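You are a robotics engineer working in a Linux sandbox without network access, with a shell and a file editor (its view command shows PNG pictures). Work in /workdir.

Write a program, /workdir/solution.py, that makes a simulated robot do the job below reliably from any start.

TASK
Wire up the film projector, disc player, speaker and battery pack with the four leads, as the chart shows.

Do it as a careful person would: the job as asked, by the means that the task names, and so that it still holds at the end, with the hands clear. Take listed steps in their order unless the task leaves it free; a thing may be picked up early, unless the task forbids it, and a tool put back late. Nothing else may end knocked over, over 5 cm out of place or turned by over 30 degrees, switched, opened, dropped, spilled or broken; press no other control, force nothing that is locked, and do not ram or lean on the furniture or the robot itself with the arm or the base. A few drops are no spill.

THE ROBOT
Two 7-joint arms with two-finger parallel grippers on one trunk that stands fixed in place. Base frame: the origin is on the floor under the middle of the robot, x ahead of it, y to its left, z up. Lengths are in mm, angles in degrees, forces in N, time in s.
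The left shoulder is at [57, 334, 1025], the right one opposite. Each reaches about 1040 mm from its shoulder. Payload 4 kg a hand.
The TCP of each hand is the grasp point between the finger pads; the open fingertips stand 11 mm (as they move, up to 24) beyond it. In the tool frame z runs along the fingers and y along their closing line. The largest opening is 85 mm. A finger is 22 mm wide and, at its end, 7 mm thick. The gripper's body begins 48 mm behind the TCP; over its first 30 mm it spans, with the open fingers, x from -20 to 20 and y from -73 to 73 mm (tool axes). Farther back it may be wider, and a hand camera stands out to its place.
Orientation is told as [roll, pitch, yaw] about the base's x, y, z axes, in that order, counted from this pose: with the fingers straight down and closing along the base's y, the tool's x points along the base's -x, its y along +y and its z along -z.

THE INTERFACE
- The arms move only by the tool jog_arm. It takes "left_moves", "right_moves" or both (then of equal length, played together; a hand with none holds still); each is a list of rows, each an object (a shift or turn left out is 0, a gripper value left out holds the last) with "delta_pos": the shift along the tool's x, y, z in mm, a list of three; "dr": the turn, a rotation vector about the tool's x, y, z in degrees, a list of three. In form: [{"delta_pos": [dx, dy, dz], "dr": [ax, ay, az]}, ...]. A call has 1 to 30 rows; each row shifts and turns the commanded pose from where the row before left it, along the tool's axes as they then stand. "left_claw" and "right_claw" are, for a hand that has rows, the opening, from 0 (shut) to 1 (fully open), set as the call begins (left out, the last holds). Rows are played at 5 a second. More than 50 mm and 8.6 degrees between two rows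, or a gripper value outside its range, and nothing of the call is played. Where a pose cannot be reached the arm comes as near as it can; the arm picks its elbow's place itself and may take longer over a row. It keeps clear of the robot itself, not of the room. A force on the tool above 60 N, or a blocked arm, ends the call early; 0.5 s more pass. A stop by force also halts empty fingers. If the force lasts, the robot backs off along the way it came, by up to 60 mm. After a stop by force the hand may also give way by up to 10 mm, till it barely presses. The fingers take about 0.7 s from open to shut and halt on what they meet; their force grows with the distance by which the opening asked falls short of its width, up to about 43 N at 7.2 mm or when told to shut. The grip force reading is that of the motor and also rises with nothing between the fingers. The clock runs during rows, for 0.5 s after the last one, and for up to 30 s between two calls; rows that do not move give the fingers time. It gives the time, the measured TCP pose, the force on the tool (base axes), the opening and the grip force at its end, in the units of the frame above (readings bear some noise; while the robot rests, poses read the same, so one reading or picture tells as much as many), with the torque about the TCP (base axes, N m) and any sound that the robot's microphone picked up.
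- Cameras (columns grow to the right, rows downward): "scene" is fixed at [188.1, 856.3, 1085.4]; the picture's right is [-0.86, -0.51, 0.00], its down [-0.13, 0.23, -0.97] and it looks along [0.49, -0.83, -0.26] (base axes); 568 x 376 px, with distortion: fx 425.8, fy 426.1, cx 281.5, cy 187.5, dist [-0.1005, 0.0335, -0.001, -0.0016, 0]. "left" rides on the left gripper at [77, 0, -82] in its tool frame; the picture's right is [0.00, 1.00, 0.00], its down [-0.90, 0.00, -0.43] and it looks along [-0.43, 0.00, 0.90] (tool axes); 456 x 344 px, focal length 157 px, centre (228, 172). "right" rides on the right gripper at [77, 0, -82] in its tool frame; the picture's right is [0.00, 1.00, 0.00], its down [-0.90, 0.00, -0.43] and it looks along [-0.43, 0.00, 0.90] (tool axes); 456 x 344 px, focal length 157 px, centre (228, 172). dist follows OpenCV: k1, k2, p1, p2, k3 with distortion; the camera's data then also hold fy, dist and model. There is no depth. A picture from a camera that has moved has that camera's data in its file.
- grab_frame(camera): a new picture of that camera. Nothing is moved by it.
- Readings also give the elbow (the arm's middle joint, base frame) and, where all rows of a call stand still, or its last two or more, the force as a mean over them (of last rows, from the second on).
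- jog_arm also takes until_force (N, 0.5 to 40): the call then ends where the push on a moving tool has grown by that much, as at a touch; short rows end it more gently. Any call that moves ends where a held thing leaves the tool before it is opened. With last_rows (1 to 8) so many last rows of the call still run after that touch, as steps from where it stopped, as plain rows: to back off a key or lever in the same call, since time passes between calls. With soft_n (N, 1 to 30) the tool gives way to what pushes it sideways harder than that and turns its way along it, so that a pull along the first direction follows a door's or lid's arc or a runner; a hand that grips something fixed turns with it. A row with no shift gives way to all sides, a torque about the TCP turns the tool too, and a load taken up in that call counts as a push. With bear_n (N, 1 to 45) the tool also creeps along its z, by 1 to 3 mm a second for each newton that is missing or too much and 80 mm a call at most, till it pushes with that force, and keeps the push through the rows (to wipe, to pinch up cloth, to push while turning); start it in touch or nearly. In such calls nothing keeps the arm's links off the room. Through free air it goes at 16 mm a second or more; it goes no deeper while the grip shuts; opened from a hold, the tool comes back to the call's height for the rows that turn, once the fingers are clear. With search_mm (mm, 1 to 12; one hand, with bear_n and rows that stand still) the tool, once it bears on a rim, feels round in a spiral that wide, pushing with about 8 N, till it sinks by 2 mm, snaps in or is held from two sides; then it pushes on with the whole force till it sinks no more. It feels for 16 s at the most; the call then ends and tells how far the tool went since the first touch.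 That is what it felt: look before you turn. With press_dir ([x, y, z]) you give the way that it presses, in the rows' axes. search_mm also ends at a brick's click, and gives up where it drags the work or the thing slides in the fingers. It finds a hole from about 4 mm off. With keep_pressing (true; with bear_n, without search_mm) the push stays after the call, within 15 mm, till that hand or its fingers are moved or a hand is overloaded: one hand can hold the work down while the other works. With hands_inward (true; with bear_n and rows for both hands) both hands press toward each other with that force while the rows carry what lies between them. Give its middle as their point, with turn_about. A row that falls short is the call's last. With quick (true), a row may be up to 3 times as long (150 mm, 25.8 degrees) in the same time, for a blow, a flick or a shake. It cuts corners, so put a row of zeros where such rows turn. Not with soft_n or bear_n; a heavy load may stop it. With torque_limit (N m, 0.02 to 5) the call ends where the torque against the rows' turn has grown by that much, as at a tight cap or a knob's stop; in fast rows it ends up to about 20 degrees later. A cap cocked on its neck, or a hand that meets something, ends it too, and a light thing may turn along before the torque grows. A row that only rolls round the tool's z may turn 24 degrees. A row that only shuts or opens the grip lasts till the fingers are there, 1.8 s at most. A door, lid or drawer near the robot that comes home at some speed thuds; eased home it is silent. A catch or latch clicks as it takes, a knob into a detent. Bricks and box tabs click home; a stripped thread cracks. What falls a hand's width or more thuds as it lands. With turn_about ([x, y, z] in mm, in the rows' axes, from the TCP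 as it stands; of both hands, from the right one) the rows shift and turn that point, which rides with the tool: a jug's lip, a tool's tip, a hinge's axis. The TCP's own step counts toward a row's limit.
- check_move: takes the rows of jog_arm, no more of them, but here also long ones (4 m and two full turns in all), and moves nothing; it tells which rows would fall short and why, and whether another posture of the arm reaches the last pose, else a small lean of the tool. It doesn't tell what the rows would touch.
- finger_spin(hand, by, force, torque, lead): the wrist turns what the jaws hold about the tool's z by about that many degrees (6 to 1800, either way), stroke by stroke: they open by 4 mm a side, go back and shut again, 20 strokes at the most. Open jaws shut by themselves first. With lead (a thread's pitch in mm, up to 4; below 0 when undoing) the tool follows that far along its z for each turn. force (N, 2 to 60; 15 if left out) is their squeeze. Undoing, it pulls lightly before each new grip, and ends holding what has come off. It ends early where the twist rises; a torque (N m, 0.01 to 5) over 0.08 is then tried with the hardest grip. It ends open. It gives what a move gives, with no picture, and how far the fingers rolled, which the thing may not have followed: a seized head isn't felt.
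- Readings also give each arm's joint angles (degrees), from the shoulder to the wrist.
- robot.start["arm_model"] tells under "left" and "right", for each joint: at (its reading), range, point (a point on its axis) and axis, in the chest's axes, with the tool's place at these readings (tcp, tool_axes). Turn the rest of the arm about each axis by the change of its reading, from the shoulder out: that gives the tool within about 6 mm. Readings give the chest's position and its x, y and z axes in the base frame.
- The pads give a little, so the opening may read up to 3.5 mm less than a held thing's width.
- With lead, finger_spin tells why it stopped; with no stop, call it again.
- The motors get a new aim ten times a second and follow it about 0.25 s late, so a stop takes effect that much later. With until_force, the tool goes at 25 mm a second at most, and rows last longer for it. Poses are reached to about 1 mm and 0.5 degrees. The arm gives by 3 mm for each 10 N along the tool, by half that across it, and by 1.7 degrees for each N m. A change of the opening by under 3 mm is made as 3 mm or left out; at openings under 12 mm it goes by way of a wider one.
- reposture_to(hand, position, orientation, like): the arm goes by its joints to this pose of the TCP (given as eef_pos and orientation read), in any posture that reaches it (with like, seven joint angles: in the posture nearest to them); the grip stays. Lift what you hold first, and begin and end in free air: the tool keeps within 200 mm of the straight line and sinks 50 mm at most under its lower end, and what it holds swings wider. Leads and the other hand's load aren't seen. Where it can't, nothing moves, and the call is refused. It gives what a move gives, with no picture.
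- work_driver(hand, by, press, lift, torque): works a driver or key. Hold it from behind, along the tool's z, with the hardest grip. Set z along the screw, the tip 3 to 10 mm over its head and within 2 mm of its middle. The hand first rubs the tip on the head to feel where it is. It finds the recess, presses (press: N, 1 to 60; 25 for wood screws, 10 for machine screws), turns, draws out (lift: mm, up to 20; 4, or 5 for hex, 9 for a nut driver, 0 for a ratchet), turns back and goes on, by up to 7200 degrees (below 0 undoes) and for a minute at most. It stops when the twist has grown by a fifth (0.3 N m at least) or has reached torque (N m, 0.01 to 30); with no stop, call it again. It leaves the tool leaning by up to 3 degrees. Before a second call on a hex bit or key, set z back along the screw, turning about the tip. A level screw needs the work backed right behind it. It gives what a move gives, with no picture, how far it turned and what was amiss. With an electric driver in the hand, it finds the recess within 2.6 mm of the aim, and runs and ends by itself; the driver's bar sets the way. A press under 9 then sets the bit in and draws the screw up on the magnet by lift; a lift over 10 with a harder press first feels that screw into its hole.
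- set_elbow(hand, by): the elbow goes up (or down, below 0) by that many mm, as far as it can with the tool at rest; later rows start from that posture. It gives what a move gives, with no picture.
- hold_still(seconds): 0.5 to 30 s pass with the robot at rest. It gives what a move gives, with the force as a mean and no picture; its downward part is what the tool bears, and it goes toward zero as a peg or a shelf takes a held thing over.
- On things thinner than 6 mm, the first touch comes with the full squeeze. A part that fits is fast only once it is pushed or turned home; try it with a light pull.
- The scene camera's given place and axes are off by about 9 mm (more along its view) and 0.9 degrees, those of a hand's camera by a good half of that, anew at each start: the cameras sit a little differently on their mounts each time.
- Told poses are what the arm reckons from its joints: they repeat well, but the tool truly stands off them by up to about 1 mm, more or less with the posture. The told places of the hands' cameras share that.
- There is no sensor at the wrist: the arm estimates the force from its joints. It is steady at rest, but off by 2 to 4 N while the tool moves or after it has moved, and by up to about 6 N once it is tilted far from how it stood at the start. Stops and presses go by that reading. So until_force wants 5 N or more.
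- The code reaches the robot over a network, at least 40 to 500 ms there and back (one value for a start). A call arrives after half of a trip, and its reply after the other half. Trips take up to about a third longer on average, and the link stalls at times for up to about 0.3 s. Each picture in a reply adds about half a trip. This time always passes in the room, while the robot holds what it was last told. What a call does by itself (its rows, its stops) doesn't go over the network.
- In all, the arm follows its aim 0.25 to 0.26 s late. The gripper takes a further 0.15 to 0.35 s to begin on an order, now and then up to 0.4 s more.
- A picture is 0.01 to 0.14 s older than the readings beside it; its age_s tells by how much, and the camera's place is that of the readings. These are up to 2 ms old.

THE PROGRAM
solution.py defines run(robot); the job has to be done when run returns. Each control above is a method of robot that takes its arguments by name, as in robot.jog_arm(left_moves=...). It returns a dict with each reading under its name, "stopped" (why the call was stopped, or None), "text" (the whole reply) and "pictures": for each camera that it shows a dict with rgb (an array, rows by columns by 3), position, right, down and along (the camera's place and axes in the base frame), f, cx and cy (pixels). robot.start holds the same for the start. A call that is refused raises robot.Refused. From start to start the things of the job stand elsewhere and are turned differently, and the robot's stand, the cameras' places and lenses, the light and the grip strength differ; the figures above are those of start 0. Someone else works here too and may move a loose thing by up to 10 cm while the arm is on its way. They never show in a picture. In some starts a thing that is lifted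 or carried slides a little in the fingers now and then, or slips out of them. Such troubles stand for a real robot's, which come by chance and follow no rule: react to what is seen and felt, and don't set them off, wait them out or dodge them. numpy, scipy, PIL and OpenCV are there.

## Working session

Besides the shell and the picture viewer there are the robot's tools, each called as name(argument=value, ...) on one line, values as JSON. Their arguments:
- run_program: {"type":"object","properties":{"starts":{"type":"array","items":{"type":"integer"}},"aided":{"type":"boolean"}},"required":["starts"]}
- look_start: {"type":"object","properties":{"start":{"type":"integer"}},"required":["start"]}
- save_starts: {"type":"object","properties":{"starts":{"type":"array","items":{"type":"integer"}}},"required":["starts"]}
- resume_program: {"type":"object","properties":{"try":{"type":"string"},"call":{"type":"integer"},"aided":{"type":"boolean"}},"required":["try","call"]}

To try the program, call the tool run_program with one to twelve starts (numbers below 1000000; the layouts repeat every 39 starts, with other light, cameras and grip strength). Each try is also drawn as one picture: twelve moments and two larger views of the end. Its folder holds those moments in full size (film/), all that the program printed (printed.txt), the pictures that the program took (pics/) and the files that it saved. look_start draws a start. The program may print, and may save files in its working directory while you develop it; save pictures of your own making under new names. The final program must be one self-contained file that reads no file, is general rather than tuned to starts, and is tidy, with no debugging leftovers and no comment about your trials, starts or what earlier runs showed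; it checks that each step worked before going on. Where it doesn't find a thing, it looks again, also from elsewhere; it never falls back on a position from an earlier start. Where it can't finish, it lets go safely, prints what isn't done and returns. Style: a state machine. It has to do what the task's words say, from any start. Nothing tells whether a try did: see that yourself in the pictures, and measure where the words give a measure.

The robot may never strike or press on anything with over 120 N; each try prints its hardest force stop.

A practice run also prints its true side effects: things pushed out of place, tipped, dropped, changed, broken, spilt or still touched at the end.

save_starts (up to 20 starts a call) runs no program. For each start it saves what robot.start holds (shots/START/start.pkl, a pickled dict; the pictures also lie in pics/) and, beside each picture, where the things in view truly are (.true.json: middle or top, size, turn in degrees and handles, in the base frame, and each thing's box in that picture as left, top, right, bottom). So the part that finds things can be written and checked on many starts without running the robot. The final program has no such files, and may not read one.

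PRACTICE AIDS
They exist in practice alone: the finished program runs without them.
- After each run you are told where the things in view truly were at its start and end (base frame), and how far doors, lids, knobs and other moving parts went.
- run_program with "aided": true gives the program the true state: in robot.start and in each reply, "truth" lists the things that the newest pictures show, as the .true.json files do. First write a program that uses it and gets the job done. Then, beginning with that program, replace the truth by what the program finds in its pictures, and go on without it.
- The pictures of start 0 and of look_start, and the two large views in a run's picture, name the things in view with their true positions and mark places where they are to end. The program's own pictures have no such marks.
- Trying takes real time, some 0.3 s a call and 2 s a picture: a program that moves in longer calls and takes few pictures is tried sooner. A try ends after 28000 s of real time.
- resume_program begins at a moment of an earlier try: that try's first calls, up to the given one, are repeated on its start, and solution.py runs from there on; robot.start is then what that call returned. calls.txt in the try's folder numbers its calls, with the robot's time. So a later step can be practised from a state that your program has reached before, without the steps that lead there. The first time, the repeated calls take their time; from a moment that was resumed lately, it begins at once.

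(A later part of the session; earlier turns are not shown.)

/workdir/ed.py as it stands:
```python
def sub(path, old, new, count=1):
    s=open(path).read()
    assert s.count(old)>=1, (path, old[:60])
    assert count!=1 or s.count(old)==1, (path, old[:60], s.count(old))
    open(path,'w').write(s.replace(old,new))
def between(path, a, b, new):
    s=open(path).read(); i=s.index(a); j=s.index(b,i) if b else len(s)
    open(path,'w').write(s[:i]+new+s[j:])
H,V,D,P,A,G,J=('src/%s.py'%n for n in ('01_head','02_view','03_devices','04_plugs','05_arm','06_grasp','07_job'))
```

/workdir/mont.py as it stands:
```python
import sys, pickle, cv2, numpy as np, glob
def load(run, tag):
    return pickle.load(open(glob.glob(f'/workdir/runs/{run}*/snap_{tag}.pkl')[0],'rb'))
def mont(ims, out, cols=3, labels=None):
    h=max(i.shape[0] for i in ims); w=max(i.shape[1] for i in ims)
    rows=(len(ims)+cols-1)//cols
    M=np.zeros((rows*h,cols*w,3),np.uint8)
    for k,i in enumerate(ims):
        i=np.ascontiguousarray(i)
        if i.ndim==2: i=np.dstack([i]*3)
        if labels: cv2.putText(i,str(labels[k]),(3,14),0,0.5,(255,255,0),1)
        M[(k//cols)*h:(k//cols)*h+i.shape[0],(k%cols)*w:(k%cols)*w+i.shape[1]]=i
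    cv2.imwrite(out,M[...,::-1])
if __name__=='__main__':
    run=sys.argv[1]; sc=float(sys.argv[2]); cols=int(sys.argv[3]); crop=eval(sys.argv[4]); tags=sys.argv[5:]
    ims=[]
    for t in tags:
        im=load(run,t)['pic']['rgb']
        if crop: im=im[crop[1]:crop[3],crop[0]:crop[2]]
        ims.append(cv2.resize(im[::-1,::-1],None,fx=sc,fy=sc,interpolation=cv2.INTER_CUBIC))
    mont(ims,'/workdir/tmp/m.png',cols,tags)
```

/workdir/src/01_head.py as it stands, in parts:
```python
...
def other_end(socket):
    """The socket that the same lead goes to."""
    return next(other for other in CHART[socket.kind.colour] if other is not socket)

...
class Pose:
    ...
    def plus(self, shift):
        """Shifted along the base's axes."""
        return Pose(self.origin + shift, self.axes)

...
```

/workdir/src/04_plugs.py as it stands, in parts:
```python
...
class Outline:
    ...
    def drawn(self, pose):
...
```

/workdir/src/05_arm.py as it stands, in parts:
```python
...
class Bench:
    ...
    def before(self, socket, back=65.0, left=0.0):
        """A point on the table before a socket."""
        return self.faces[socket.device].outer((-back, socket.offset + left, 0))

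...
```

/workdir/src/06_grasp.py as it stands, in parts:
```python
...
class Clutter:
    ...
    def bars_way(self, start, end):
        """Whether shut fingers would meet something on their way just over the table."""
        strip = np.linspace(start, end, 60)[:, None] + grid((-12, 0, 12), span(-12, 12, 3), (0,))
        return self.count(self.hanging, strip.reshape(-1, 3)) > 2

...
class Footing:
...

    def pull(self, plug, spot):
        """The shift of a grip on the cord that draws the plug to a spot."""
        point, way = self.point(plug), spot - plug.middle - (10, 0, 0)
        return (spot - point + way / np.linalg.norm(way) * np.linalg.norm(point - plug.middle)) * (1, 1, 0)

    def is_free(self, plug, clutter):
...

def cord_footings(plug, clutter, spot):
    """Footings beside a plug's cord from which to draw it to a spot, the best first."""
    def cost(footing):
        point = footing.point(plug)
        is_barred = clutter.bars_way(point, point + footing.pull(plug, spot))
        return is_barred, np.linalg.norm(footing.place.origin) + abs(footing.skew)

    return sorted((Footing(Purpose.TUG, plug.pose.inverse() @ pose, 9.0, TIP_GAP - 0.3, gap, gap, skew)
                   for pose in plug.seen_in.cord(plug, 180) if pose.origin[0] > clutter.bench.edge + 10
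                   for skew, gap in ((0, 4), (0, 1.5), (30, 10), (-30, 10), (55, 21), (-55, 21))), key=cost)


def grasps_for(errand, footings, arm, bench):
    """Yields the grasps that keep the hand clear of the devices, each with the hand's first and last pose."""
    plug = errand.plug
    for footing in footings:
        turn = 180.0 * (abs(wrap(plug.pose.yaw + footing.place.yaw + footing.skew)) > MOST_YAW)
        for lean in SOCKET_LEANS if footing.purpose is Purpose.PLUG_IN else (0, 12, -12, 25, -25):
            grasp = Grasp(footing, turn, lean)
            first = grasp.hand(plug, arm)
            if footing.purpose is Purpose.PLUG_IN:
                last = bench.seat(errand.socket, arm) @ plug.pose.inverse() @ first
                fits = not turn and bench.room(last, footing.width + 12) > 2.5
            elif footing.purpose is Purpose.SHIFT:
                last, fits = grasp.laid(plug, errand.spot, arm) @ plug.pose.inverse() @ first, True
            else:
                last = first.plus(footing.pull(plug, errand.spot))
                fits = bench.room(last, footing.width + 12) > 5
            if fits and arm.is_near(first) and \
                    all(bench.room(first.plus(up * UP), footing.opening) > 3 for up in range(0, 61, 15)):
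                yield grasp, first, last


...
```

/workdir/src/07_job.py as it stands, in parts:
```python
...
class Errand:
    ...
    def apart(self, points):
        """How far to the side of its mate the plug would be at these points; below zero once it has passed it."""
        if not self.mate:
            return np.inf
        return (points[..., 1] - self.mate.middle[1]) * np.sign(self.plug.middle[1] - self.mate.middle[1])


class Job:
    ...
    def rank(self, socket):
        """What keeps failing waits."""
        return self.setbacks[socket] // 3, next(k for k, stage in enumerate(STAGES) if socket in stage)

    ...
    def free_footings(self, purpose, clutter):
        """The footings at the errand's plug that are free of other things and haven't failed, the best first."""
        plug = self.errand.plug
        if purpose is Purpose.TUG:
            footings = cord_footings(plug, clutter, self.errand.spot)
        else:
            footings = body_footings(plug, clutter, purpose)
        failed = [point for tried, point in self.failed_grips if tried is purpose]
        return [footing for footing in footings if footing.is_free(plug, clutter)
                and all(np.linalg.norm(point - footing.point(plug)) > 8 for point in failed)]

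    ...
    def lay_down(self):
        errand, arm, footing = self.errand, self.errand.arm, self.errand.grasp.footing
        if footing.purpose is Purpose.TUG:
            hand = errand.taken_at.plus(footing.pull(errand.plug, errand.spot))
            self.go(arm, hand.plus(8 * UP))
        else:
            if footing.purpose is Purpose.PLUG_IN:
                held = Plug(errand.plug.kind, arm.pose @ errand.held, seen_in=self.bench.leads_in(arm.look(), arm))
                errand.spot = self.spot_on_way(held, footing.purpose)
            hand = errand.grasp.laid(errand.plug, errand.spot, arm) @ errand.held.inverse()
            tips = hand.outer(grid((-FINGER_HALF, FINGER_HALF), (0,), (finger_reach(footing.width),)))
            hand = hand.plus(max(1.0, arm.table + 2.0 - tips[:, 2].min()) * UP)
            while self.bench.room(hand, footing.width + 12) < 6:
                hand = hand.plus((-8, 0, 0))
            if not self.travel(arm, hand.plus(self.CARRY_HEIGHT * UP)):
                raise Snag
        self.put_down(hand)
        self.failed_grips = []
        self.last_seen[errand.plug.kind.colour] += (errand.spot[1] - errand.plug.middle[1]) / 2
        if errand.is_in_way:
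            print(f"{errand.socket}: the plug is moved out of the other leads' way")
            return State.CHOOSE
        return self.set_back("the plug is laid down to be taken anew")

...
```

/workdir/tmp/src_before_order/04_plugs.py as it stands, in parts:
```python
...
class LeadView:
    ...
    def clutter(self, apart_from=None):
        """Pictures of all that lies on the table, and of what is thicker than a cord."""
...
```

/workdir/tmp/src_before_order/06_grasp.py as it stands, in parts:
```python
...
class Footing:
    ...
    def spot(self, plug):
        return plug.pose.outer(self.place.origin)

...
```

```bash
cd /workdir && cat src/05_arm.py; cat src/01_head.py
```

```text
# ---------------------------------------------------------------------------------------------
# Moving an arm
# ---------------------------------------------------------------------------------------------


class Arm:
    """One arm with its gripper and its camera."""
    ROWS_PER_CALL = 30
    TURN_PER_ROW = 7.0

    def __init__(self, robot, name):
        self.robot, self.name = robot, name
        self.side = 1 if name == "left" else -1
        self.reading = robot.start
        self.aim = self.pose             # the commanded pose, from which the next rows count
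        self.mount = None                # the camera's true place on the hand, once it is known
        self.table = TABLE_GUESS         # the table's height as this arm reckons it
        self.sounds = ""
        model = robot.start["arm_model"][name]
        shoulder, elbow, wrist = np.array(model["point"])[1::2]
        self.shoulder = shoulder + robot.start["chest position"]
        self.length = np.linalg.norm(elbow - shoulder) + np.linalg.norm(wrist - elbow)
        self.hand_length = np.linalg.norm(wrist - model["tcp"])

    @property
    def pose(self):
        return Pose(np.array(self.reading[f"{self.name}_eef_pos"], float),
                    euler(*self.reading[f"{self.name}_orientation"]) @ FINGERS_DOWN)

    @property
    def force(self):
        return np.array(self.reading[f"{self.name}_contact_force"], float)

    @property
    def opening(self):
        return self.reading[f"{self.name}_grip_width"]

    def look(self):
        picture = self.robot.grab_frame(camera=self.name)["pictures"][self.name]
        return View(picture, self.pose, self.opening, self.mount)

    @staticmethod
    def line(start, goal, step, turn=TURN_PER_ROW):
        """Poses on the way from start to goal."""
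        first = hand_place(start)
        way = hand_place(goal) - first
        count = int(max(np.linalg.norm(way[:3]) / step, np.linalg.norm(way[3:]) / turn)) + 1
        return [hand_pose(*first + way * k / count) for k in range(1, count)] + [goal]

    def route(self, goals, step, turn=TURN_PER_ROW):
        return [pose for a, b in itertools.pairwise([self.aim, *goals]) for pose in self.line(a, b, step, turn)]

    def _rows(self, poses):
        return [{"delta_pos": a.inner(b.origin).tolist(), "dr": a.turn_to(b).tolist()}
                for a, b in itertools.pairwise([self.aim, *poses])]

    def is_near(self, hand):
        """Whether the arm is long enough for the pose, with a little to spare."""
        return np.linalg.norm(hand.outer((0, 0, -self.hand_length)) - self.shoulder) < self.length - 8

    def within_reach(self, hand):
        """The pose, drawn back as far as the arm's length asks for."""
        return next(filter(self.is_near, (hand.plus((-back, 0, 0)) for back in range(0, 400, 5))), hand)

    def can_reach(self, goals):
        rows = self._rows(self.route(goals, step=200, turn=45))
        return "fall short" not in self.robot.check_move(**{f"{self.name}_moves": rows})["text"]

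    def play(self, poses, opening=None, **options):
        """Goes through the poses, one to a row. Gives whether nothing stopped it."""
        if opening is not None:
            options[f"{self.name}_claw"] = float(np.clip(opening / FULL_OPENING, 0, 1))
        for first in range(0, len(poses), self.ROWS_PER_CALL):
            part = poses[first:first + self.ROWS_PER_CALL]
            self.reading = self.robot.jog_arm(**{f"{self.name}_moves": self._rows(part)}, **options)
            self.sounds += str(self.reading.get("heard", ""))
            self.aim = self.pose if self.reading["stopped"] else part[-1]
            if self.reading["stopped"]:
                return False
        return True

    def move(self, *goals, step=40.0, opening=None, **options):
        """Goes through the goals in straight lines. Gives whether it got to the last."""
        self.play(self.route(goals, step), opening, **options)
        there = np.linalg.norm(self.pose.origin - goals[-1].origin) < 6 and \
            np.linalg.norm(self.pose.turn_to(goals[-1])) < 4
        if not there:
            self.aim = self.pose
        return there

    def settle(self, goal):
        """Takes out what the arm stands off a goal that it was just sent to, and counts on from where it is."""
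        for _ in range(2):
            error = goal.origin - self.pose.origin
            if 0.5 < abs(error).max() < 6:
                self.play([self.aim.plus(0.9 * error)])
        self.aim = Pose(self.pose.origin, self.aim.axes)

    def set_opening(self, opening):
        self.play([self.aim] * 3, opening)


# ---------------------------------------------------------------------------------------------
# What is known of the table
# ---------------------------------------------------------------------------------------------


class Bench:
    """Where the devices stand and which sockets hold their plug."""

    def __init__(self):
        self.faces = {}
        self.filled = set()

    @property
    def front(self):
        """The x of the foremost face."""
        return min(face.origin[0] for face in self.faces.values())

    @property
    def edge(self):
        """The x of the table's near edge."""
        return sorted(face.origin[0] for face in self.faces.values())[-2] - FREE_DEPTH

    def face(self, device, arm):
        """A device's pose, at the height at which this arm finds the table."""
        face = self.faces[device]
        return face.plus((arm.table - face.origin[2]) * UP)

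    def seat(self, socket, arm):
        """The pose of a plug that is home in the socket."""
        return self.face(socket.device, arm).moved(*socket.place)

    def empty(self, device):
        return [socket for socket in SOCKETS if socket.device is device and socket not in self.filled]

    def before(self, socket, back=65.0, left=0.0):
        """A point on the table before a socket."""
        return self.faces[socket.device].outer((-back, socket.offset + left, 0))

    def loop(self, colour):
        """Points round the loop in which a lead hangs once both its plugs are in."""
        sockets = sorted(CHART[colour], key=lambda socket: self.before(socket)[1])
        return np.array([self.before(socket, back, side * inward) for socket, side in zip(sockets, (1, -1))
                         for back, inward in ((0, 0), (95, 3), (143, 32))])

    def loops_over(self, plug):
        """The finished loops that a plug lies in with its cord under theirs; lifted out of one, it would hook it."""
        loops = [self.loop(colour) for colour, sockets in CHART.items() if self.filled.issuperset(sockets)]
        return [loop for loop in loops if outline_distance(plug.middle, loop) < 0 and plug.seen_in.is_under(plug)]

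    def misplacement(self, errand, points):
        """By how much the errand's plug, laid at these points, would endanger its lead.

        A loose lead whose loop hangs far over the table's edge slides off, and one whose ends cross gets twisted.
        One that is fast at its other end must not be drawn taut.
        """
        x, ends = points[..., 0], (errand.socket, other_end(errand.socket))
        excesses = [self.edge + 65 - x, x - self.front + 60, 40 - errand.apart(points)]
        if ends[1] in self.filled:
            here, there = (self.before(socket, 45) for socket in ends)
            excesses.append(np.linalg.norm(points - there, axis=-1) - np.linalg.norm(here - there) - 70)
        else:
            mate = errand.mate or errand.plug
            excesses.append(min(errand.plug.middle[0], 2 * (self.edge + 105) - mate.middle[0]) - x)
        return sum(np.maximum(excess, 0) for excess in excesses)

    def boxes(self, with_plugs=True):
        """What stands on the table: each a pose and two corners."""
        boxes = []
        for device, face in self.faces.items():
            half = device.width / 2
            boxes.append((face, (0, -half, 0), (DEVICE_DEPTH, half, device.height)))
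            boxes.append((face, (20, -half - 30, 0), (DEVICE_DEPTH, half + 30, 30)))       # its rails
        for socket in self.filled if with_plugs else ():
            half = np.array([socket.kind.width, socket.kind.height]) / 2
            boxes.append((self.faces[socket.device].moved(*socket.place),
                          (-socket.kind.length - SLEEVE - 5, *-half), (0, *half)))
        return boxes

    def room(self, hand, opening):
        """How far a hand in this pose is from all that stands on the table."""
        points = hand.outer(hand_points(int(np.ceil(opening))))
        return min([box_distance(pose.inner(points), low, high).min() for pose, low, high in self.boxes()] + [999.0])

    def leads_in(self, view, arm, with_plugs=True):
        """The leads in a view, as far as they show against the table."""
        hidden = [pose.outer(grid(*zip(np.subtract(low, 2), np.add(high, 2))))
                  for pose, low, high in self.boxes(with_plugs)]
        return LeadView(view, arm.table, hidden, self.front)


"""Wires up the film projector, disc player, speaker and battery pack as the chart shows.

The program is a state machine (see State and Job). It finds the devices, calibrates both hand cameras on their
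sockets, and then takes one plug after the other from the table to its socket, where it pushes it until it snaps home.
Plugs that lie in the way of other leads are moved aside first. At the end it looks at each socket once more.

Lengths are in mm, angles in degrees and forces in N, all in the base frame unless told otherwise.
"""
import collections
import enum
import functools
import itertools
from dataclasses import dataclass, replace

import cv2
import numpy as np
from scipy.optimize import least_squares
from scipy.spatial.transform import Rotation

# ---------------------------------------------------------------------------------------------
# The things of the job
# ---------------------------------------------------------------------------------------------

TABLE_GUESS = 740.0          # usual height of a table; each hand measures the true one
TABLE_RGB = (165, 115, 60)
SOCKET_HEIGHT = 36.0         # of a socket's middle over the table
STRIP_HALF = 12.0            # half height of the light strip that bears the sockets
STRIP_INSET = 5.5            # from the strip's ends to the device's sides
DEVICE_DEPTH = 160.0
FREE_DEPTH = 250.0           # of the table, between its near edge and the row of the devices
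SLEEVE = 11.0                # length of the sleeve between a plug's body and its cord
CORD = 4.6                   # thickness of a cord


@dataclass(frozen=True)
class PlugKind:
    """A plug. Its origin is the middle of its body's front, and its x runs towards its pin."""
    name: str
    colour: str
    width: float
    height: float
    length: float
    pin: float
    hole: tuple
    is_round: bool


USB_C = PlugKind("USB-C", "white", 13, 9, 26, 7, (9.3, 3.4), False)
USB_A = PlugKind("USB-A", "white", 17, 10, 26, 10, (13.0, 5.4), False)
HDMI = PlugKind("HDMI", "blue", 21, 12, 27, 9, (14.8, 5.3), False)
BARREL = PlugKind("barrel", "red", 12, 12, 27, 10, (6.1, 6.1), True)
JACK = PlugKind("jack", "green", 11, 11, 27, 14, (4.0, 4.0), True)
LEAD_RGB = {"white": (250, 230, 185), "blue": (50, 77, 120), "red": (178, 50, 34), "green": (60, 120, 54)}


@dataclass(frozen=True)
class DeviceKind:
    """A device. Its origin is on the table under the middle of its face, and its x runs into it."""
    name: str
    width: float
    height: float
    body_rgb: tuple
    strip_rgb: tuple
    sockets: tuple           # each: label, distance to the left of the middle, plug kind


BATTERY = DeviceKind("battery pack", 130, 95, (195, 90, 35), (190, 185, 178),
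                     (("5 V", 33, USB_A), ("19 V", -33, BARREL)))
PROJECTOR = DeviceKind("film projector", 260, 95, (228, 224, 216), (182, 180, 174),
                       (("19 V IN", 95, BARREL), ("VIDEO IN", 32, HDMI), ("MIC", -32, JACK),
                        ("SOUND OUT", -95, JACK)))
PLAYER = DeviceKind("disc player", 190, 68, (62, 58, 58), (215, 210, 202),
                    (("5 V IN", 45, USB_C), ("VIDEO OUT", -45, HDMI)))
SPEAKER = DeviceKind("speaker", 120, 170, (108, 106, 106), (220, 215, 205), (("SOUND IN", 0, JACK),))
DEVICES = (BATTERY, PROJECTOR, PLAYER, SPEAKER)


@dataclass(frozen=True)
class Socket:
    device: DeviceKind
    label: str
    offset: float
    kind: PlugKind

    @property
    def place(self):
        """Its middle, in the device's frame."""
        return 0.0, self.offset, SOCKET_HEIGHT

    def __str__(self):
        return f"{self.label} of the {self.device.name}"


SOCKETS = [Socket(device, *entry) for device in DEVICES for entry in device.sockets]


def socket_of(device, label):
    return next(socket for socket in SOCKETS if (socket.device, socket.label) == (device, label))


CHART = {                    # MIC stays empty
    "white": (socket_of(PLAYER, "5 V IN"), socket_of(BATTERY, "5 V")),
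    "blue": (socket_of(PLAYER, "VIDEO OUT"), socket_of(PROJECTOR, "VIDEO IN")),
    "red": (socket_of(BATTERY, "19 V"), socket_of(PROJECTOR, "19 V IN")),
    "green": (socket_of(PROJECTOR, "SOUND OUT"), socket_of(SPEAKER, "SOUND IN")),
}
WIRED = tuple(itertools.chain(*CHART.values()))
LONG_LEAD = "blue"           # comes to lie over the short ones; it is made fast at one end early, and at the other last
STAGES = (CHART["red"], CHART["green"], CHART[LONG_LEAD][1:], CHART["white"], CHART[LONG_LEAD][:1])


def other_end(socket):
    """The socket that the same lead goes to."""
    return next(other for other in CHART[socket.kind.colour] if other is not socket)

# ---------------------------------------------------------------------------------------------
# Geometry
# ---------------------------------------------------------------------------------------------

FINGERS_DOWN = np.diag([-1.0, 1.0, -1.0])
UP = np.array([0.0, 0.0, 1.0])


def euler(roll, pitch, yaw):
    return Rotation.from_euler("xyz", (roll, pitch, yaw), degrees=True).as_matrix()


def wrap(angle):
    return (angle + 180.0) % 360.0 - 180.0


def grid(*axes):
    """All combinations of the values on the axes, one to a row."""
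    return np.stack(np.meshgrid(*axes, indexing="ij"), -1).reshape(-1, len(axes)).astype(float)


def span(low, high, step):
    return np.linspace(low, high, max(2, int(np.ceil((high - low) / step)) + 1))


@dataclass(frozen=True)
class Pose:
    """A place and axes (the columns of a matrix)."""
    origin: np.ndarray
    axes: np.ndarray

    def __matmul__(self, other):
        return Pose(self.outer(other.origin), self.axes @ other.axes)

    def inverse(self):
        return Pose(-self.origin @ self.axes, self.axes.T)

    def outer(self, points):
        return self.origin + np.asarray(points, float) @ self.axes.T

    def inner(self, points):
        return (np.asarray(points, float) - self.origin) @ self.axes

    def moved(self, x=0.0, y=0.0, z=0.0):
        """Shifted along its own axes."""
        return Pose(self.outer((x, y, z)), self.axes)

    def plus(self, shift):
        """Shifted along the base's axes."""
        return Pose(self.origin + shift, self.axes)

    def turn_to(self, other):
        """The rotation vector, in its own axes, that turns it like the other."""
        return Rotation.from_matrix(self.axes.T @ other.axes).as_rotvec(degrees=True)

    def turned(self, turn):
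        """Turned by a rotation vector in its own axes."""
        return Pose(self.origin, self.axes @ Rotation.from_rotvec(turn, degrees=True).as_matrix())

    @property
    def yaw(self):
        return np.degrees(np.arctan2(-self.axes[0, 1], self.axes[1, 1]))


def level_pose(x, y, z, yaw=0.0, pitch=0.0):
    return Pose(np.array([x, y, z], float), euler(0, pitch, yaw))


def hand_pose(x, y, z, yaw=0.0, lean=0.0, roll=0.0):
    """A hand with the fingers down, or leaning so that they point ahead by that angle."""
    return Pose(np.array([x, y, z], float), euler(roll, -lean, yaw) @ FINGERS_DOWN)


def hand_place(hand):
    """The x, y, z, yaw, lean and roll of a hand."""
    roll, pitch, yaw = Rotation.from_matrix(hand.axes @ FINGERS_DOWN).as_euler("xyz", degrees=True)
    return np.array([*hand.origin, yaw, -pitch, roll])


def box_distance(points, low, high):
    """Distance of points from a box along the axes; below zero inside it."""
    out = np.maximum(np.subtract(low, points), np.subtract(points, high))
    return np.linalg.norm(np.maximum(out, 0), axis=-1) + np.minimum(out.max(-1), 0)


def outline_distance(point, outline):
    """Distance of a point from the convex hull of others, seen from above; below zero inside it."""
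    return -cv2.pointPolygonTest(cv2.convexHull(outline[:, :2].astype(np.float32)), tuple(map(float, point[:2])), True)


# ---------------------------------------------------------------------------------------------
# The gripper's shape, in the tool frame
# ---------------------------------------------------------------------------------------------

FULL_OPENING = 85.0
FINGER_HALF = 11.0
FINGER_THICKNESS = 7.0


def finger_reach(opening):
    """How far the fingertips stand beyond the TCP; they swing on links as they shut."""
    return np.sqrt(57.2 ** 2 - (opening / 2 - 5) ** 2) - 32.8


def finger_solids(opening):
    """Corner points of convex solids that hold the fingers, their links and the palm."""
    tip, half = finger_reach(opening), opening / 2
    solids = [grid((-20, 20), (-40, 40), (-78, -46))]
    for side in (-1, 1):
        solids.append(np.vstack([grid((-FINGER_HALF, FINGER_HALF), (side * half, side * (half + thickness)), (z,))
                                 for z, thickness in ((tip, FINGER_THICKNESS + 0.5), (tip - 18, 14), (tip - 42, 14))]))
        solids.append(np.vstack([grid((-14, 14), (side * (half + 1), side * (half + 30)), (tip - 40,)),
                                 grid((-20, 20), (side * 6, side * 73), (-70,))]))
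    return solids


@functools.cache
def hand_points(opening):
    """Points all over the hand, with its camera, its cable box and the wrist."""
    parts = []
    for solid in finger_solids(opening):
        parts += [solid] + [np.linspace(a, b, 7)[1:-1] for a, b in itertools.combinations(solid, 2)]
    around = np.radians(np.arange(0, 360, 20))
    for z in span(-240, -78, 15):
        radius = 38 if z > -150 else 46
        parts.append(np.stack([radius * np.cos(around), radius * np.sin(around), np.full_like(around, z)], 1))
    parts.append(grid((-58,), span(-20, 20, 10), span(-120, -83, 10)))
    parts.append(grid((66, 97), (-18, 0, 18), (-115, -83)))
    parts.append(grid((76,), span(-48, 48, 16), (-170, -140)))
    return np.vstack(parts)
```

```bash
cd /workdir && ls | head -60; ls runs 2>/dev/null | tail -5; cat dv.py; cat sum.py; cat dev.py
```

```text
ba0.py
base.py
dev.py
dev_full.py
dv.py
ed.py
exp1.py
exp2.py
exp3.py
exp4.py
exp5.py
exp6.py
exp7.py
exp8.py
exp9.py
geo.py
lay.py
mk.sh
mkset.py
mont.py
pics
pstat.py
runs
shots
solution.py
src
start0
sum.py
t1.py
t10.py
t11.py
t12.py
t13.py
t14.py
t15.py
t16.py
t17.py
t18.py
t19.py
t2.py
t20.py
t21.py
t22.py
t23.py
t24.py
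t25.py
t26.py
t27.py
t28.py
t29.py
t3.py
t30.py
t31.py
t32.py
t33.py
t34.py
t35.py
t36.py
t37.py
t38.py
029_start1
029_start10
029_start3
029_start5
029_start9
import glob, pickle, json, time
src=''.join(open(f).read() for f in sorted(glob.glob('/workdir/src/0[1-9]*.py')))
exec(compile(src,'src','exec'))
KINDS = (USB_C, USB_A, HDMI, BARREL, JACK)
from mont import mont
np.set_printoptions(precision=2,suppress=True,linewidth=160)
def snapview(path,hand,mount=None):
    d=pickle.load(open(path,'rb')); l=d['last']
    return View(d['pic'],Pose(np.array(l[hand+'_eef_pos']),euler(*l[hand+'_orientation'])@FINGERS_DOWN),l[hand+'_grip_width'],mount)
S9=(1,4,7,12,16,18,19,23,28,32,35,38)
def tface(d,T):
    t=T[d.name]; yaw=t['yaw']+90
    return level_pose(*t['centre'][:2],740,yaw).moved(-t['size'][1]/2)
def dsolids(T,m=8):
    return [tface(d,T).outer(grid((-m,160),(-d.width/2-m,d.width/2+m),(0,d.height+m))) for d in DEVICES if d.name in T]
def tplugs(T):
    out=[]
    for k,t in T.items():
        if isinstance(k,tuple):
            kind=[q for q in KINDS if q.width==t['size'][0] and k[0].startswith(q.colour)][0]
            out.append(Plug(kind,level_pose(*t['centre'],t['yaw']+90).moved(t['size'][2]/2-kind.pin)))
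    return out
def draw(v,plugs,sc=2,im=None):
    im=cv2.resize(np.clip(v.rgb if im is None else im,0,255).astype(np.uint8),None,fx=sc,fy=sc,interpolation=cv2.INTER_CUBIC)
    for p in plugs:
        for s in p.solids():
            cv2.polylines(im,[cv2.convexHull(np.round(((v.project(s)+.5)*sc-.5)*16).astype(np.int32))],True,(255,0,255),1,cv2.LINE_AA,4)
    return np.ascontiguousarray(im[::-1,::-1])
def shareim(L):
    return sum(L.shares[c][...,None]*np.array(rgb) for c,rgb in dict(white=(255,255,255),blue=(40,80,255),red=(255,0,0),green=(0,255,0)).items())*(0.35+0.65*L.open[...,None])
def load(run,n):
    d=pickle.load(open(f'/workdir/runs/{run}'+'/v%03d.pkl'%n,'rb'))
    v=View(d['pic'],Pose(*d['hand']),d['opening'],d['mount'])
    b=Bench(); b.faces={q:level_pose(*d['faces'][q.name]) for q in DEVICES if q.name in d['faces']}
    b.filled={s for s in SOCKETS if (s.device.name,s.label) in d['filled']}
    class A: table=d['table']
    d['v']=v; d['bench']=b; d['A']=A
    d['T']={(t['name'] if 'plug' not in t['name'] else (t['name'],tuple(t['centre']))):t for t in d['truth']}
    return d
def crop(v,im,point,sc,r=(40,50)):
    u,w=v.project(point); H,W=v.rgb.shape[:2]; u=int((W-1-u)*sc); w=int((H-1-w)*sc)
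    im=np.pad(im,((r[1]*sc,)*2,(r[0]*sc,)*2,(0,0)))
    return im[max(w,0):max(w,0)+2*r[1]*sc,max(u,0):max(u,0)+2*r[0]*sc]
import glob,sys,re,collections
for f in sorted(glob.glob(f'runs/{sys.argv[1]}_start*/dev.txt')):
    L=open(f).read().splitlines()
    ev=collections.Counter(l for l in L if not l.startswith('  #') and 'plugged in' not in l)
    print(f.split('/')[1], L[-1][-12:], '|', L[-2][:60])
    for l,c in ev.items(): print('    ',c,l[:110])
    for l in L:
        if 'SHORT' in l or 'SNAG' in l or 'HEARD' in l or ('#press' in l and ('FAIL' in l or 'stopped' in l)): print('      ',l[3:int(sys.argv[2]) if len(sys.argv)>2 else 170])


# ======== development only ========
import pickle, time as _time
np.set_printoptions(precision=1, suppress=True, linewidth=200)
import builtins
def print(*a):
    with open('dev.txt', 'a') as f: builtins.print(*a, file=f)
    if str(a[0]).startswith(('Not', 'All', 'A call', 'The ')): builtins.print(*a)
Pose.pitch = property(lambda self: -np.degrees(np.arcsin(self.axes[2, 0])))
DEV = {'n': 0, 'truth': [], 'job': None, 'state': ''}
def _tp(colour, near):
    c = [t for t in DEV['truth'] if t['name'] == colour + ' plug']
    if not c: return None
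    return min(c, key=lambda t: np.linalg.norm(np.array(t['centre']) - near))
def _cmp(plug):
    t = _tp(plug.kind.colour, plug.middle)
    if t is None: return ''
    c = plug.pose.outer((plug.kind.pin - t['size'][2] / 2, 0, 0))
    return 'true-est %s dyaw %.0f dpitch %.0f' % ((np.array(t['centre']) - c) @ plug.pose.axes, wrap(t['yaw'] + 90 - plug.pose.yaw), 90 - t['tilt'] - plug.pose.pitch)
_look = Arm.look
def _dlook(self):
    r = self.robot.grab_frame(camera=self.name)
    DEV['truth'] = r.get('truth', []); DEV['n'] += 1
    j = DEV['job']
    pickle.dump(dict(pic=dict(r['pictures'][self.name]), hand=(self.pose.origin, self.pose.axes), opening=self.opening, mount=self.mount, table=self.table, arm=self.name,
                     truth=DEV['truth'], state=DEV['state'], faces={d.name: (*f.origin, f.yaw) for d, f in j.bench.faces.items()},
                     filled=[(s.device.name, s.label) for s in j.bench.filled]), open('v%03d.pkl' % DEV['n'], 'wb'))
    return View(r['pictures'][self.name], self.pose, self.opening, self.mount)
Arm.look = _dlook
def _wrap(cls, name, after):
    f = getattr(cls, name)
    def g(self, *a, **k):
        r = f(self, *a, **k); after(self, r, *a); return r
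    setattr(cls, name, g)
def _state(name):
    f = getattr(Job, name)
    def g(self):
        DEV['job'] = self; DEV['state'] = name
        try: r = f(self)
        except Snag: print('  #SNAG in', name, 'v%d' % DEV['n'], [(a.reading['stopped'] or '')[:90] for a in (self.left, self.right)]); raise
        e = self.errand
        (name in ('survey', 'calibrate', 'grip', 'push', 'lay_down', 'inspect', 'reseat', 'finish', 'clear', 'recover') or r.name == 'CHOOSE' and name != 'release') and print('  #%s -> %s v%d t=%.0f %s' % (name, r.name, DEV['n'], max(a.reading['t'] for a in (self.left, self.right)), e.arm.name if e and e.arm else ''))
        return r
    setattr(Job, name, g)
for _s in State:
    if _s.name != 'DONE': _state(_s.name.lower())
_wrap(Job, 'calibrate', lambda j, r: print('  #cal', [(a.mount, round(a.table, 2)) for a in (j.left, j.right)], {d.name[0]: np.array([*f.origin[:2], f.yaw]) for d, f in j.bench.faces.items()}))
_wrap(Job, 'search', lambda j, r, c: print('  #search', c, [(p.kind.name, p.middle[:2], round(p.pose.yaw), round(float(p.score), 2)) for p in r]))
def _plan(j, r):
    e = j.errand
    if e.grasp: f = e.grasp.footing; print('  #plan', e.arm.name, f.purpose.name, f.place.origin[:2], f.height, f.left, f.right, hand_place(e.grasp.hand(e.plug, e.arm))[:5], f.purpose.name != 'PLUG_IN' and e.spot[:2], 'inway' * e.is_in_way)
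_wrap(Job, 'approach', _plan)
def _hold(j, r):
    e = j.errand
    print('  #hold w', e.arm.opening, e.picture and e.picture.slides(r), _cmp(Plug(e.plug.kind, e.arm.pose @ e.held)))
_wrap(Job, 'hold_picture', _hold)
def _sees(j, r, *a):
    e = j.errand; f = j.bench.faces[e.socket.device]; t = [t for t in DEV['truth'] if t['name'] == e.socket.device.name]
    tf = t and level_pose(*t[0]['centre'][:2], 740, t[0]['yaw'] + 90).moved(-t[0]['size'][1] / 2)
    print('  #sees', r, np.array([*f.origin[:2], f.yaw]), tf and np.array([*tf.origin[:2], tf.yaw]), _cmp(Plug(e.plug.kind, e.arm.pose @ e.held)))
_wrap(Job, 'sees_socket', _sees)
_press = Job.press
def _dpress(self, start, *a, **k):
    axes = self.bench.seat(self.errand.socket, self.errand.arm).axes
    arm = self.errand.arm; log = []; steer = self.steer; front = self.errand.held.origin
    def p(*a, **k):
        r = steer(*a, **k); log.append((self.depth(), *((arm.pose.outer(front) - start.outer(front)) @ axes)[1:], *(arm.force @ axes))); return r
    self.steer = p
    try: r = _press(self, start, *a, **k)
    finally: del self.steer
    log = np.array(log)
    print('  #press', self.errand.plug.kind.name, 'SNAP' if 'snap' in arm.sounds else 'FAIL', arm.sounds, (arm.reading['stopped'] or '')[:60], 'w', arm.opening, 'maxF %.0f' % -log[:, 3].min(), 'lat', abs(log[:, 4:]).max(0), 'off', abs(log[:, 1:3]).max(0), ' '.join('%.1f:%.0f(%.1f)' % (l[0], -l[3], l[2]) for l in log))
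    return r
Job.press = _dpress
_play = Arm.play
def _dplay(self, *a, **k):
    n = len(self.sounds); r = _play(self, *a, **k)
    if self.sounds[n:].replace('snap', '').strip(" []',") or ('snap' in self.sounds[n:] and DEV['state'] not in ('push', 'reseat')): print('  #HEARD', DEV['state'], self.sounds[n:], 't=%.0f' % self.reading['t'])
    return r
Arm.play = _dplay
def _located(j, r, arm, device):
    f = j.bench.faces.get(device); t = [t for t in DEV['truth'] if t['name'] == device.name]
    tf = t and level_pose(*t[0]['centre'][:2], 740, t[0]['yaw'] + 90).moved(-t[0]['size'][1] / 2)
    DEV['state'] != 'survey' and print('  #locate', device.name, r, 'v%d' % DEV['n'], np.array([*f.origin[:2], f.yaw]), tf and np.array([*tf.origin[:2], tf.yaw]))
_wrap(Job, 'locate', _located)
def _moved(arm, r, *goals):
    if not r: print('  #MOVE SHORT', arm.name, hand_place(goals[-1]), hand_place(arm.pose), arm.force, (arm.reading['stopped'] or '')[:100])
_wrap(Arm, 'move', _moved)
def _seated(j, r, arm, socket):
    print('  #seated', socket, 'v%d' % DEV['n'], r and (j.bench.seat(socket, arm).inner(r.pose.origin), round(wrap(r.pose.yaw - j.bench.seat(socket, arm).yaw)), round(float(r.score), 2), _cmp(r)))
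_wrap(Job, 'seated_plug', _seated)
```

```bash
cd /workdir && grep -v -E '#(hold|sees|press|locate)' runs/029_start9/dev.txt | cut -c1-200 | head -70
```

```text
  #survey -> CALIBRATE v6 t=18 
  #calibrate -> CHOOSE v18 t=55 
  #cal [(array([-3. , -1.9, -6.3,  0.4,  0.1,  0.3]), np.float64(738.93)), (array([-3.8,  0.2,  0. ,  0.1,  0.3,  0.1]), np.float64(739.45))] {'b': array([680.3, 129.9,  -0.1]), 'd': array([654.1, 319
  #FAULT {'battery pack': (80, 0), 'speaker': (50, 30)}
  #search red [('barrel', array([ 606.8, -110.4]), -13, 0.74), ('barrel', array([ 586.1, -197.9]), -14, 0.78)]
  #search green [('jack', array([ 571.6, -260.5]), 2, 0.81), ('jack', array([ 573.6, -360.5]), 1, 0.86)]
  #search blue [('HDMI', array([581.5, 203.2]), -12, 0.88), ('HDMI', array([518.8, -61. ]), -16, 0.89)]
  #search white [('USB-C', array([487.3, 389.9]), 14, 0.81), ('USB-A', array([519.6, 252. ]), 12, 0.84)]
  #clear -> CHOOSE v22 t=74 
  #search red [('barrel', array([ 607.3, -109. ]), -14, 0.77), ('barrel', array([ 586.7, -196.4]), -12, 0.74)]
  #plan right PLUG_IN [-14.5   0. ] 0.8 6 6 [ 598.6 -107.6  766.9  -13.7   20. ] False 
  #grip -> SIGHT v27 t=96 right
  #MOVE SHORT right [669.4  34.2 823.7  -0.1   0.1  -0. ] [655.   10.4 824.2  -2.6   2.3  -0.3] [-2.9 -3.2 -0.7] stopped in row 7 (right hand): the force on the tool changed by as much as was asked; t
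  #SNAG in sight v27 ['', 'stopped in row 7 (right hand): the force on the tool changed by as much as was asked; the ']
19 V of the battery pack: the hand or the cord has caught on something
  #MOVE SHORT right [ 420.  -560.   989.5    0.    -0.     0. ] [ 424.9 -563.5  983.9    0.6    1.1    0.7] [ 1.7  0.7 -0.7] 
  #recover -> INSPECT v31 t=135 
  #seated SOUND IN of the speaker v33 None
  #seated VIDEO IN of the film projector v35 None
  #MOVE SHORT right [717.1   1.4 901.5   0.   12.    0. ] [717.2  -1.4 895.4  -0.1  11.6  -0.5] [ 1.4 -0.9  0.9] 
  #seated 19 V IN of the film projector v36 None
  #seated SOUND OUT of the film projector v37 None
  #seated 5 V of the battery pack v39 None
  #seated 19 V of the battery pack v40 None
  #seated 5 V IN of the disc player v42 None
  #seated VIDEO OUT of the disc player v43 None
  #inspect -> CHOOSE v43 t=171 
  #search red [('barrel', array([ 611.3, -109.8]), -17, 0.76), ('barrel', array([ 587.5, -175.1]), -13, 0.79)]
  #FAULT plug
19 V of the battery pack: the plug isn't where it seemed to be
  #approach -> CHOOSE v45 t=180 
  #search red [('barrel', array([ 611.5, -110. ]), -17, 0.78), ('barrel', array([ 587.6, -175.4]), -13, 0.76)]
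  #plan right SHIFT [-14.5   0. ] 0.8 6 6 [ 610.9 -110.1  764.6  -17.3   -0. ] [577.5 -47. ] 
  #grip -> LAY_DOWN v48 t=200 right
19 V of the battery pack: the plug is laid down to be taken anew
  #lay_down -> CHOOSE v48 t=210 right
  #search red [('barrel', array([578.6, -47.3]), -5, 0.76), ('barrel', array([ 587.1, -174.6]), -18, 0.77)]
  #plan right PLUG_IN [-14.5   0. ] 0.8 6 6 [ 578.2 -172.   766.9  -17.8   20. ] False 
  #grip -> SIGHT v52 t=227 right
  #push -> RELEASE v55 t=258 right
19 V IN of the film projector: plugged in
  #search green [('jack', array([ 571.1, -260.3]), 2, 0.79), ('jack', array([ 573.8, -360.4]), 1, 0.86)]
  #search blue [('HDMI', array([581.5, 203.3]), -12, 0.88), ('HDMI', array([518.7, -61. ]), -15, 0.88)]
  #search white [('USB-C', array([487. , 389.7]), 14, 0.83), ('USB-C', array([519.6, 251.7]), 12, 0.84)]
  #search red [('barrel', array([611.9, -27.7]), -88, 0.86)]
  #clear -> CHOOSE v59 t=278 
  #search green [('jack', array([ 571.6, -260.3]), 2, 0.78), ('jack', array([ 573.8, -360.4]), 1, 0.87)]
  #plan right PLUG_IN [-14.5   0. ] 0.8 6 6 [ 561.9 -261.2  766.9    1.6   20. ] False 
  #grip -> SIGHT v63 t=295 right
  #push -> RELEASE v66 t=321 right
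SOUND OUT of the film projector: plugged in
  #search green [('jack', array([ 579. , -356.7]), -48, 0.78)]
  #plan right PLUG_IN [-14.5   0. ] 0.8 6 6 [ 570.8 -347.8  767.   -47.4   27. ] False 
  #grip -> SIGHT v70 t=341 right
  #push -> RELEASE v73 t=361 right
SOUND IN of the speaker: plugged in
  #search blue [('HDMI', array([581.5, 203.3]), -11, 0.88), ('HDMI', array([518.9, -60.9]), -15, 0.88)]
  #search white [('USB-C', array([487.3, 389.6]), 14, 0.83), ('USB-C', array([519.9, 251.5]), 12, 0.85)]
  #search red [('barrel', array([612. , -29.3]), -89, 0.8)]
  #clear -> CHOOSE v76 t=380 
  #search blue [('HDMI', array([581.5, 203.4]), -11, 0.88), ('HDMI', array([518.8, -60.8]), -14, 0.89)]
  #plan right PLUG_IN [-14.5   0. ] 0.8 6 6 [509.9 -57.8 766.7 -12.9  20. ] False 
  #grip -> SIGHT v80 t=411 right
  #push -> RELEASE v83 t=439 right
VIDEO IN of the film projector: plugged in
  #search white [('USB-C', array([487.1, 389.8]), 13, 0.83), ('USB-C', array([519.4, 251.7]), 12, 0.85)]
  #search blue [('HDMI', array([581.8, 202.9]), -3, 0.88)]
  #search red [('barrel', array([611.7, -29.1]), -89, 0.84)]
  #clear -> APPROACH v86 t=459 
  #plan left SHIFT [-14.5   0. ] 0.8 6 6 [580.5 202.7 763.9  -3.8  -0. ] [572.8 128.9] inway
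```

```bash
cd /workdir && cp -r src tmp/src_before_tether && cat > tmp/e60.py <<'EOF'
from ed import *
sub(J, "return self.setbacks[socket] // 3, next(", "return self.setbacks[socket] // 6, next(")
sub(A, '''    def misplacement(self, errand, points):''', '''    def tether(self, socket):
        """The point at which a socket's lead is fast by its other end, and how far from it the plug can be drawn."""
        here, there = (self.before(end, 45) for end in (socket, other_end(socket)))
        return there, np.linalg.norm(here - there) + 110 if other_end(socket) in self.filled else np.inf

    def misplacement(self, errand, points):''')
sub(A, '''        x, ends = points[..., 0], (errand.socket, other_end(errand.socket))
        excesses = [self.edge + 65 - x, x - self.front + 60, 40 - errand.apart(points)]
        if ends[1] in self.filled:
            here, there = (self.before(socket, 45) for socket in ends)
            excesses.append(np.linalg.norm(points - there, axis=-1) - np.linalg.norm(here - there) - 70)
        else:
''', '''        x, (anchor, reach) = points[..., 0], self.tether(errand.socket)
        excesses = [self.edge + 65 - x, x - self.front + 60, 40 - errand.apart(points),
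                    np.linalg.norm(points - anchor, axis=-1) + 40 - reach]
        if other_end(errand.socket) not in self.filled:
''')
sub(G, '''    def pull(self, plug, spot):
        """The shift of a grip on the cord that draws the plug to a spot."""
        point, way = self.point(plug), spot - plug.middle - (10, 0, 0)
        return (spot - point + way / np.linalg.norm(way) * np.linalg.norm(point - plug.middle)) * (1, 1, 0)
''', '''    def pull(self, errand, bench):
        """The shift of a grip on the cord that draws the errand's plug to its spot, as far as the lead is long."""
        plug, (anchor, reach) = errand.plug, bench.tether(errand.socket)
        point, way = self.point(plug), errand.spot - plug.middle - (10, 0, 0)
        rest = np.linalg.norm(point - plug.middle)
        out = errand.spot + way / np.linalg.norm(way) * rest - anchor
        return (anchor + out * min(1.0, (reach - rest) / np.linalg.norm(out)) - point) * (1, 1, 0)
''')
sub(G, '''def cord_footings(plug, clutter, spot):
    """Footings beside a plug's cord from which to draw it to a spot, the best first."""
    def cost(footing):
        point = footing.point(plug)
        is_barred = clutter.bars_way(point, point + footing.pull(plug, spot))
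''', '''def cord_footings(errand, clutter):
    """Footings beside the cord from which to draw the errand's plug to its spot, the best first."""
    plug = errand.plug

    def cost(footing):
        point = footing.point(plug)
        is_barred = clutter.bars_way(point, point + footing.pull(errand, clutter.bench))
''')
sub(G, "first.plus(footing.pull(plug, errand.spot))", "first.plus(footing.pull(errand, bench))")
sub(J, "cord_footings(plug, clutter, self.errand.spot)", "cord_footings(self.errand, clutter)")
sub(J, "footing.pull(errand.plug, errand.spot)", "footing.pull(errand, self.bench)")
EOF
PYTHONPATH=. python tmp/e60.py && grep -n "pull(\|cord_footings\|tether" src/*.py && awk 'length>120' src/*.py && cat mk.sh && cat tmp/t40.py
```

```text
src/05_arm.py:152:    def tether(self, socket):
src/05_arm.py:163:        x, (anchor, reach) = points[..., 0], self.tether(errand.socket)
src/06_grasp.py:84:    def pull(self, errand, bench):
src/06_grasp.py:86:        plug, (anchor, reach) = errand.plug, bench.tether(errand.socket)
src/06_grasp.py:148:def cord_footings(errand, clutter):
src/06_grasp.py:154:        is_barred = clutter.bars_way(point, point + footing.pull(errand, clutter.bench))
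src/06_grasp.py:176:                last = first.plus(footing.pull(errand, bench))
src/07_job.py:399:            footings = cord_footings(self.errand, clutter)
src/07_job.py:625:            hand = errand.taken_at.plus(footing.pull(errand, self.bench))
cd /workdir; cat src/0*.py > solution.py; [ "$1" = final ] || cat dev.py >> solution.py; python -c "import solution"
import sys; sys.path.insert(0,'/workdir')
from dv import *
for run,n in (('025_start7',100),('025_start23',83)):
    d=load(run,n); b=d['bench']; L=b.leads_in(d['v'],d['A']); h=d['v'].hand.origin
    p=find_plugs(L,[HDMI],h[0]+np.arange(-120,70,2.),h[1]+np.arange(-70,70,2.))[0]
    j=Job.__new__(Job); j.bench=b; j.failed_grips=[]; j.errand=e=Errand(p,CHART['blue'][0])
    e.loops=b.loops_over(p); print(p.middle,len(e.loops),j.purposes())
    c=Clutter(p,b)
    for pu in j.purposes():
        e.spot=j.spot_on_way(p,pu); F=j.free_footings(pu,c); print(pu.name,e.spot,len(F),F and F[0].point(p))
```

```bash
cd /workdir && sed -n 455,490p src/07_job.py; grep -l "TUG" runs/*/dev.txt | tail -20
```

```text
        if arm.force[2] > 12 or abs(arm.pose.origin[2] - hand.origin[2]) > 2.5:
            arm.move(hand.plus(self.CARRY_HEIGHT * UP))
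            return self.set_back("the fingers came down on something")
        arm.set_opening(0)
        kind = errand.plug.kind
        if not self.still_holds() and footing.purpose is not Purpose.TUG and \
                kind.height - 1.5 < arm.opening < np.hypot(kind.width, kind.height) + 1:
            footing = replace(footing, purpose=Purpose.SHIFT, width=arm.opening)    # a twisted cord has rolled the plug
            errand.grasp = replace(errand.grasp, footing=footing)
        if not self.still_holds():
            width = arm.opening
            arm.set_opening(footing.opening)
            arm.move(hand.plus(self.CARRY_HEIGHT * UP))
            return (self.set_back if footing.purpose is Purpose.TUG else self.dud)(f"the fingers shut to {width} mm")
        errand.taken_at = hand
        errand.held = hand.plus(arm.pose.origin - hand.origin).inverse() @ errand.plug.pose
        self.duds = []
        self.reseats.clear()
        if footing.purpose is Purpose.PLUG_IN:
            self.note_hold()
        arm.move(hand.plus(8 * UP), step=8)
        if footing.purpose is not Purpose.TUG:
            self.go(arm, hand.plus(self.CARRY_HEIGHT * UP))
        return State.SIGHT if footing.purpose is Purpose.PLUG_IN else State.LAY_DOWN

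    def note_hold(self):
        """Notes how the plug lies in the fingers, which have centred it and lined it up."""
        errand, hand = self.errand, self.errand.arm.pose
        left = hand.axes[:, 1]
        ahead = np.cross(left, UP)
        origin = hand.outer(hand.inner(errand.plug.pose.origin) * (1, 0, 1))
        errand.held = hand.inverse() @ Pose(origin, np.stack([ahead, left, np.cross(ahead, left)], 1))
        errand.picture = self.hold_picture()

    def hold_picture(self):
        errand, arm = self.errand, self.errand.arm
runs/013_start4/dev.txt
runs/015_start15/dev.txt
runs/015_start2/dev.txt
runs/015_start5/dev.txt
runs/020_start15/dev.txt
runs/020_start2/dev.txt
runs/021_start15/dev.txt
runs/021_start20/dev.txt
runs/021_start33/dev.txt
runs/022_start13/dev.txt
runs/022_start15/dev.txt
runs/022_start33/dev.txt
runs/024_start27/dev.txt
runs/025_start17/dev.txt
runs/025_start23/dev.txt
runs/025_start28/dev.txt
runs/026_start23/dev.txt
runs/028_start1031/dev.txt
runs/029_start3/dev.txt
runs/029_start9/dev.txt
```

```bash
cd /workdir && for r in 025_start17 025_start23 025_start28 026_start23 028_start1031 029_start3 029_start9; do echo == $r; grep -A2 "plan.*TUG" runs/$r/dev.txt | grep -v '^--' | cut -c1-150 | head -9; done
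```

```text
== 025_start17
  #plan left TUG [-43.   0.] 0.5 4 4 [575.4  13.7 762.8  10.1  -0. ] [591. -30.] 
  #grip -> LAY_DOWN v67 t=351 left
VIDEO IN of the film projector: the plug is laid down to be taken anew
== 025_start23
  #plan left TUG [-43.   0.] 0.5 1.5 1.5 [522.1 -90.  764.2   5.7  -0. ] [558.1 -23.9] 
  #grip -> LAY_DOWN v25 t=100 left
19 V of the battery pack: the plug is laid down to be taken anew
  #plan left TUG [-198.5  -62.9] 0.5 4 4 [407.1 115.5 764.2  46.2  -0. ] [593.8 261.6] 
VIDEO OUT of the disc player: the fingers shut to 0.0 mm
  #grip -> CHOOSE v103 t=601 left
  #plan left TUG [-58.  -0.] 0.5 1.5 1.5 [534.3 202.  764.2  10.2  -0. ] [593.5 263.9] 
  #grip -> LAY_DOWN v167 t=803 left
VIDEO OUT of the disc player: the plug is laid down to be taken anew
== 025_start28
  #plan left TUG [-43.   0.] 0.5 4 4 [581.   59.6 767.1  10.9  -0. ] [605.3  19.1] 
  #grip -> LAY_DOWN v66 t=411 left
VIDEO IN of the film projector: the plug is laid down to be taken anew
== 026_start23
  #plan left TUG [-43.   0.] 0.5 1.5 1.5 [521.9 -90.3 764.1   5.4  -0. ] [559.5 -24.2] 
  #grip -> LAY_DOWN v25 t=102 left
19 V of the battery pack: the plug is laid down to be taken anew
== 028_start1031
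  #plan left TUG [-43.   0.] 0.5 4 4 [577.1  15.8 765.    9.9  -0. ] [586.3 -27.5] 
  #grip -> LAY_DOWN v63 t=377 left
VIDEO IN of the film projector: the plug is laid down to be taken anew
== 029_start3
  #plan left TUG [-102.2  -62.1] 0.5 1.5 1.5 [545.4  59.7 765.1  79.5  -0. ] [496.1 -43.5] 
19 V of the battery pack: the fingers came down on something
  #grip -> CHOOSE v113 t=808 left
  #plan left TUG [-43.   -0.3] 0.5 4 4 [592.6 -12.2 765.1  77.5  -0. ] [496.6 -40.9] 
  #grip -> LAY_DOWN v115 t=840 left
  #MOVE SHORT left [466.9 -40.9 773.1  77.5  -0.    0. ] [540.7 -23.4 777.4  77.7   0.2  -1.2] [6.7 1.2 0.5] stopped in row 4 (left hand): the force o
  #plan left TUG [-60.7 -26.6] 0.5 4 4 [568.6  16.6 765.1 -33.8  -0. ] [497.6 -44. ] 
  #grip -> LAY_DOWN v133 t=955 left
  #HEARD lay_down pop t=962
== 029_start9
  #plan left TUG [-92.9 -69.5] 0.5 1.5 1.5 [542.1  47.6 763.8  99.5  -0. ] [508.2 -30.3] 
  #grip -> LAY_DOWN v114 t=672 left
  #MOVE SHORT left [402.6 -29.3 771.8  99.5  -0.    0. ] [527.3  35.2 776.3  99.8  -0.8  -1.6] [ 6.3 -2.   3.1] stopped in row 2 (left hand): the forc
```

```bash
cd /workdir && python tmp/t40.py && sh mk.sh final && python -m pyflakes solution.py 2>&1 | head; grep -n -i -E "open\(|pickle|truth|DEV\b|start [0-9]|trial|debug|earlier run" solution.py; wc solution.py; cp solution.py tmp/final_030.py
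```

```text
[626.76 218.52 744.87] 1 [<Purpose.PLUG_IN: 1>, <Purpose.SHIFT: 2>, <Purpose.TUG: 3>]
PLUG_IN [665.04 275.04 738.89] 8 [625.76 218.47 744.87]
SHIFT [665.04 275.04 738.89] 20 [625.76 218.47 744.87]
TUG [567.76 152.52 741.17] 110 [582.39 215.4  741.17]
[577.67 207.1  745.34] 1 [<Purpose.PLUG_IN: 1>, <Purpose.SHIFT: 2>, <Purpose.TUG: 3>]
PLUG_IN [613.21 275.55 739.35] 0 []
SHIFT [613.21 275.55 739.35] 3 [586.09 208.28 745.34]
TUG [512.67 153.1  741.64] 115 [538.64 201.09 741.64]
python3.13: No module named pyflakes
 1941 11301 99132 solution.py
```

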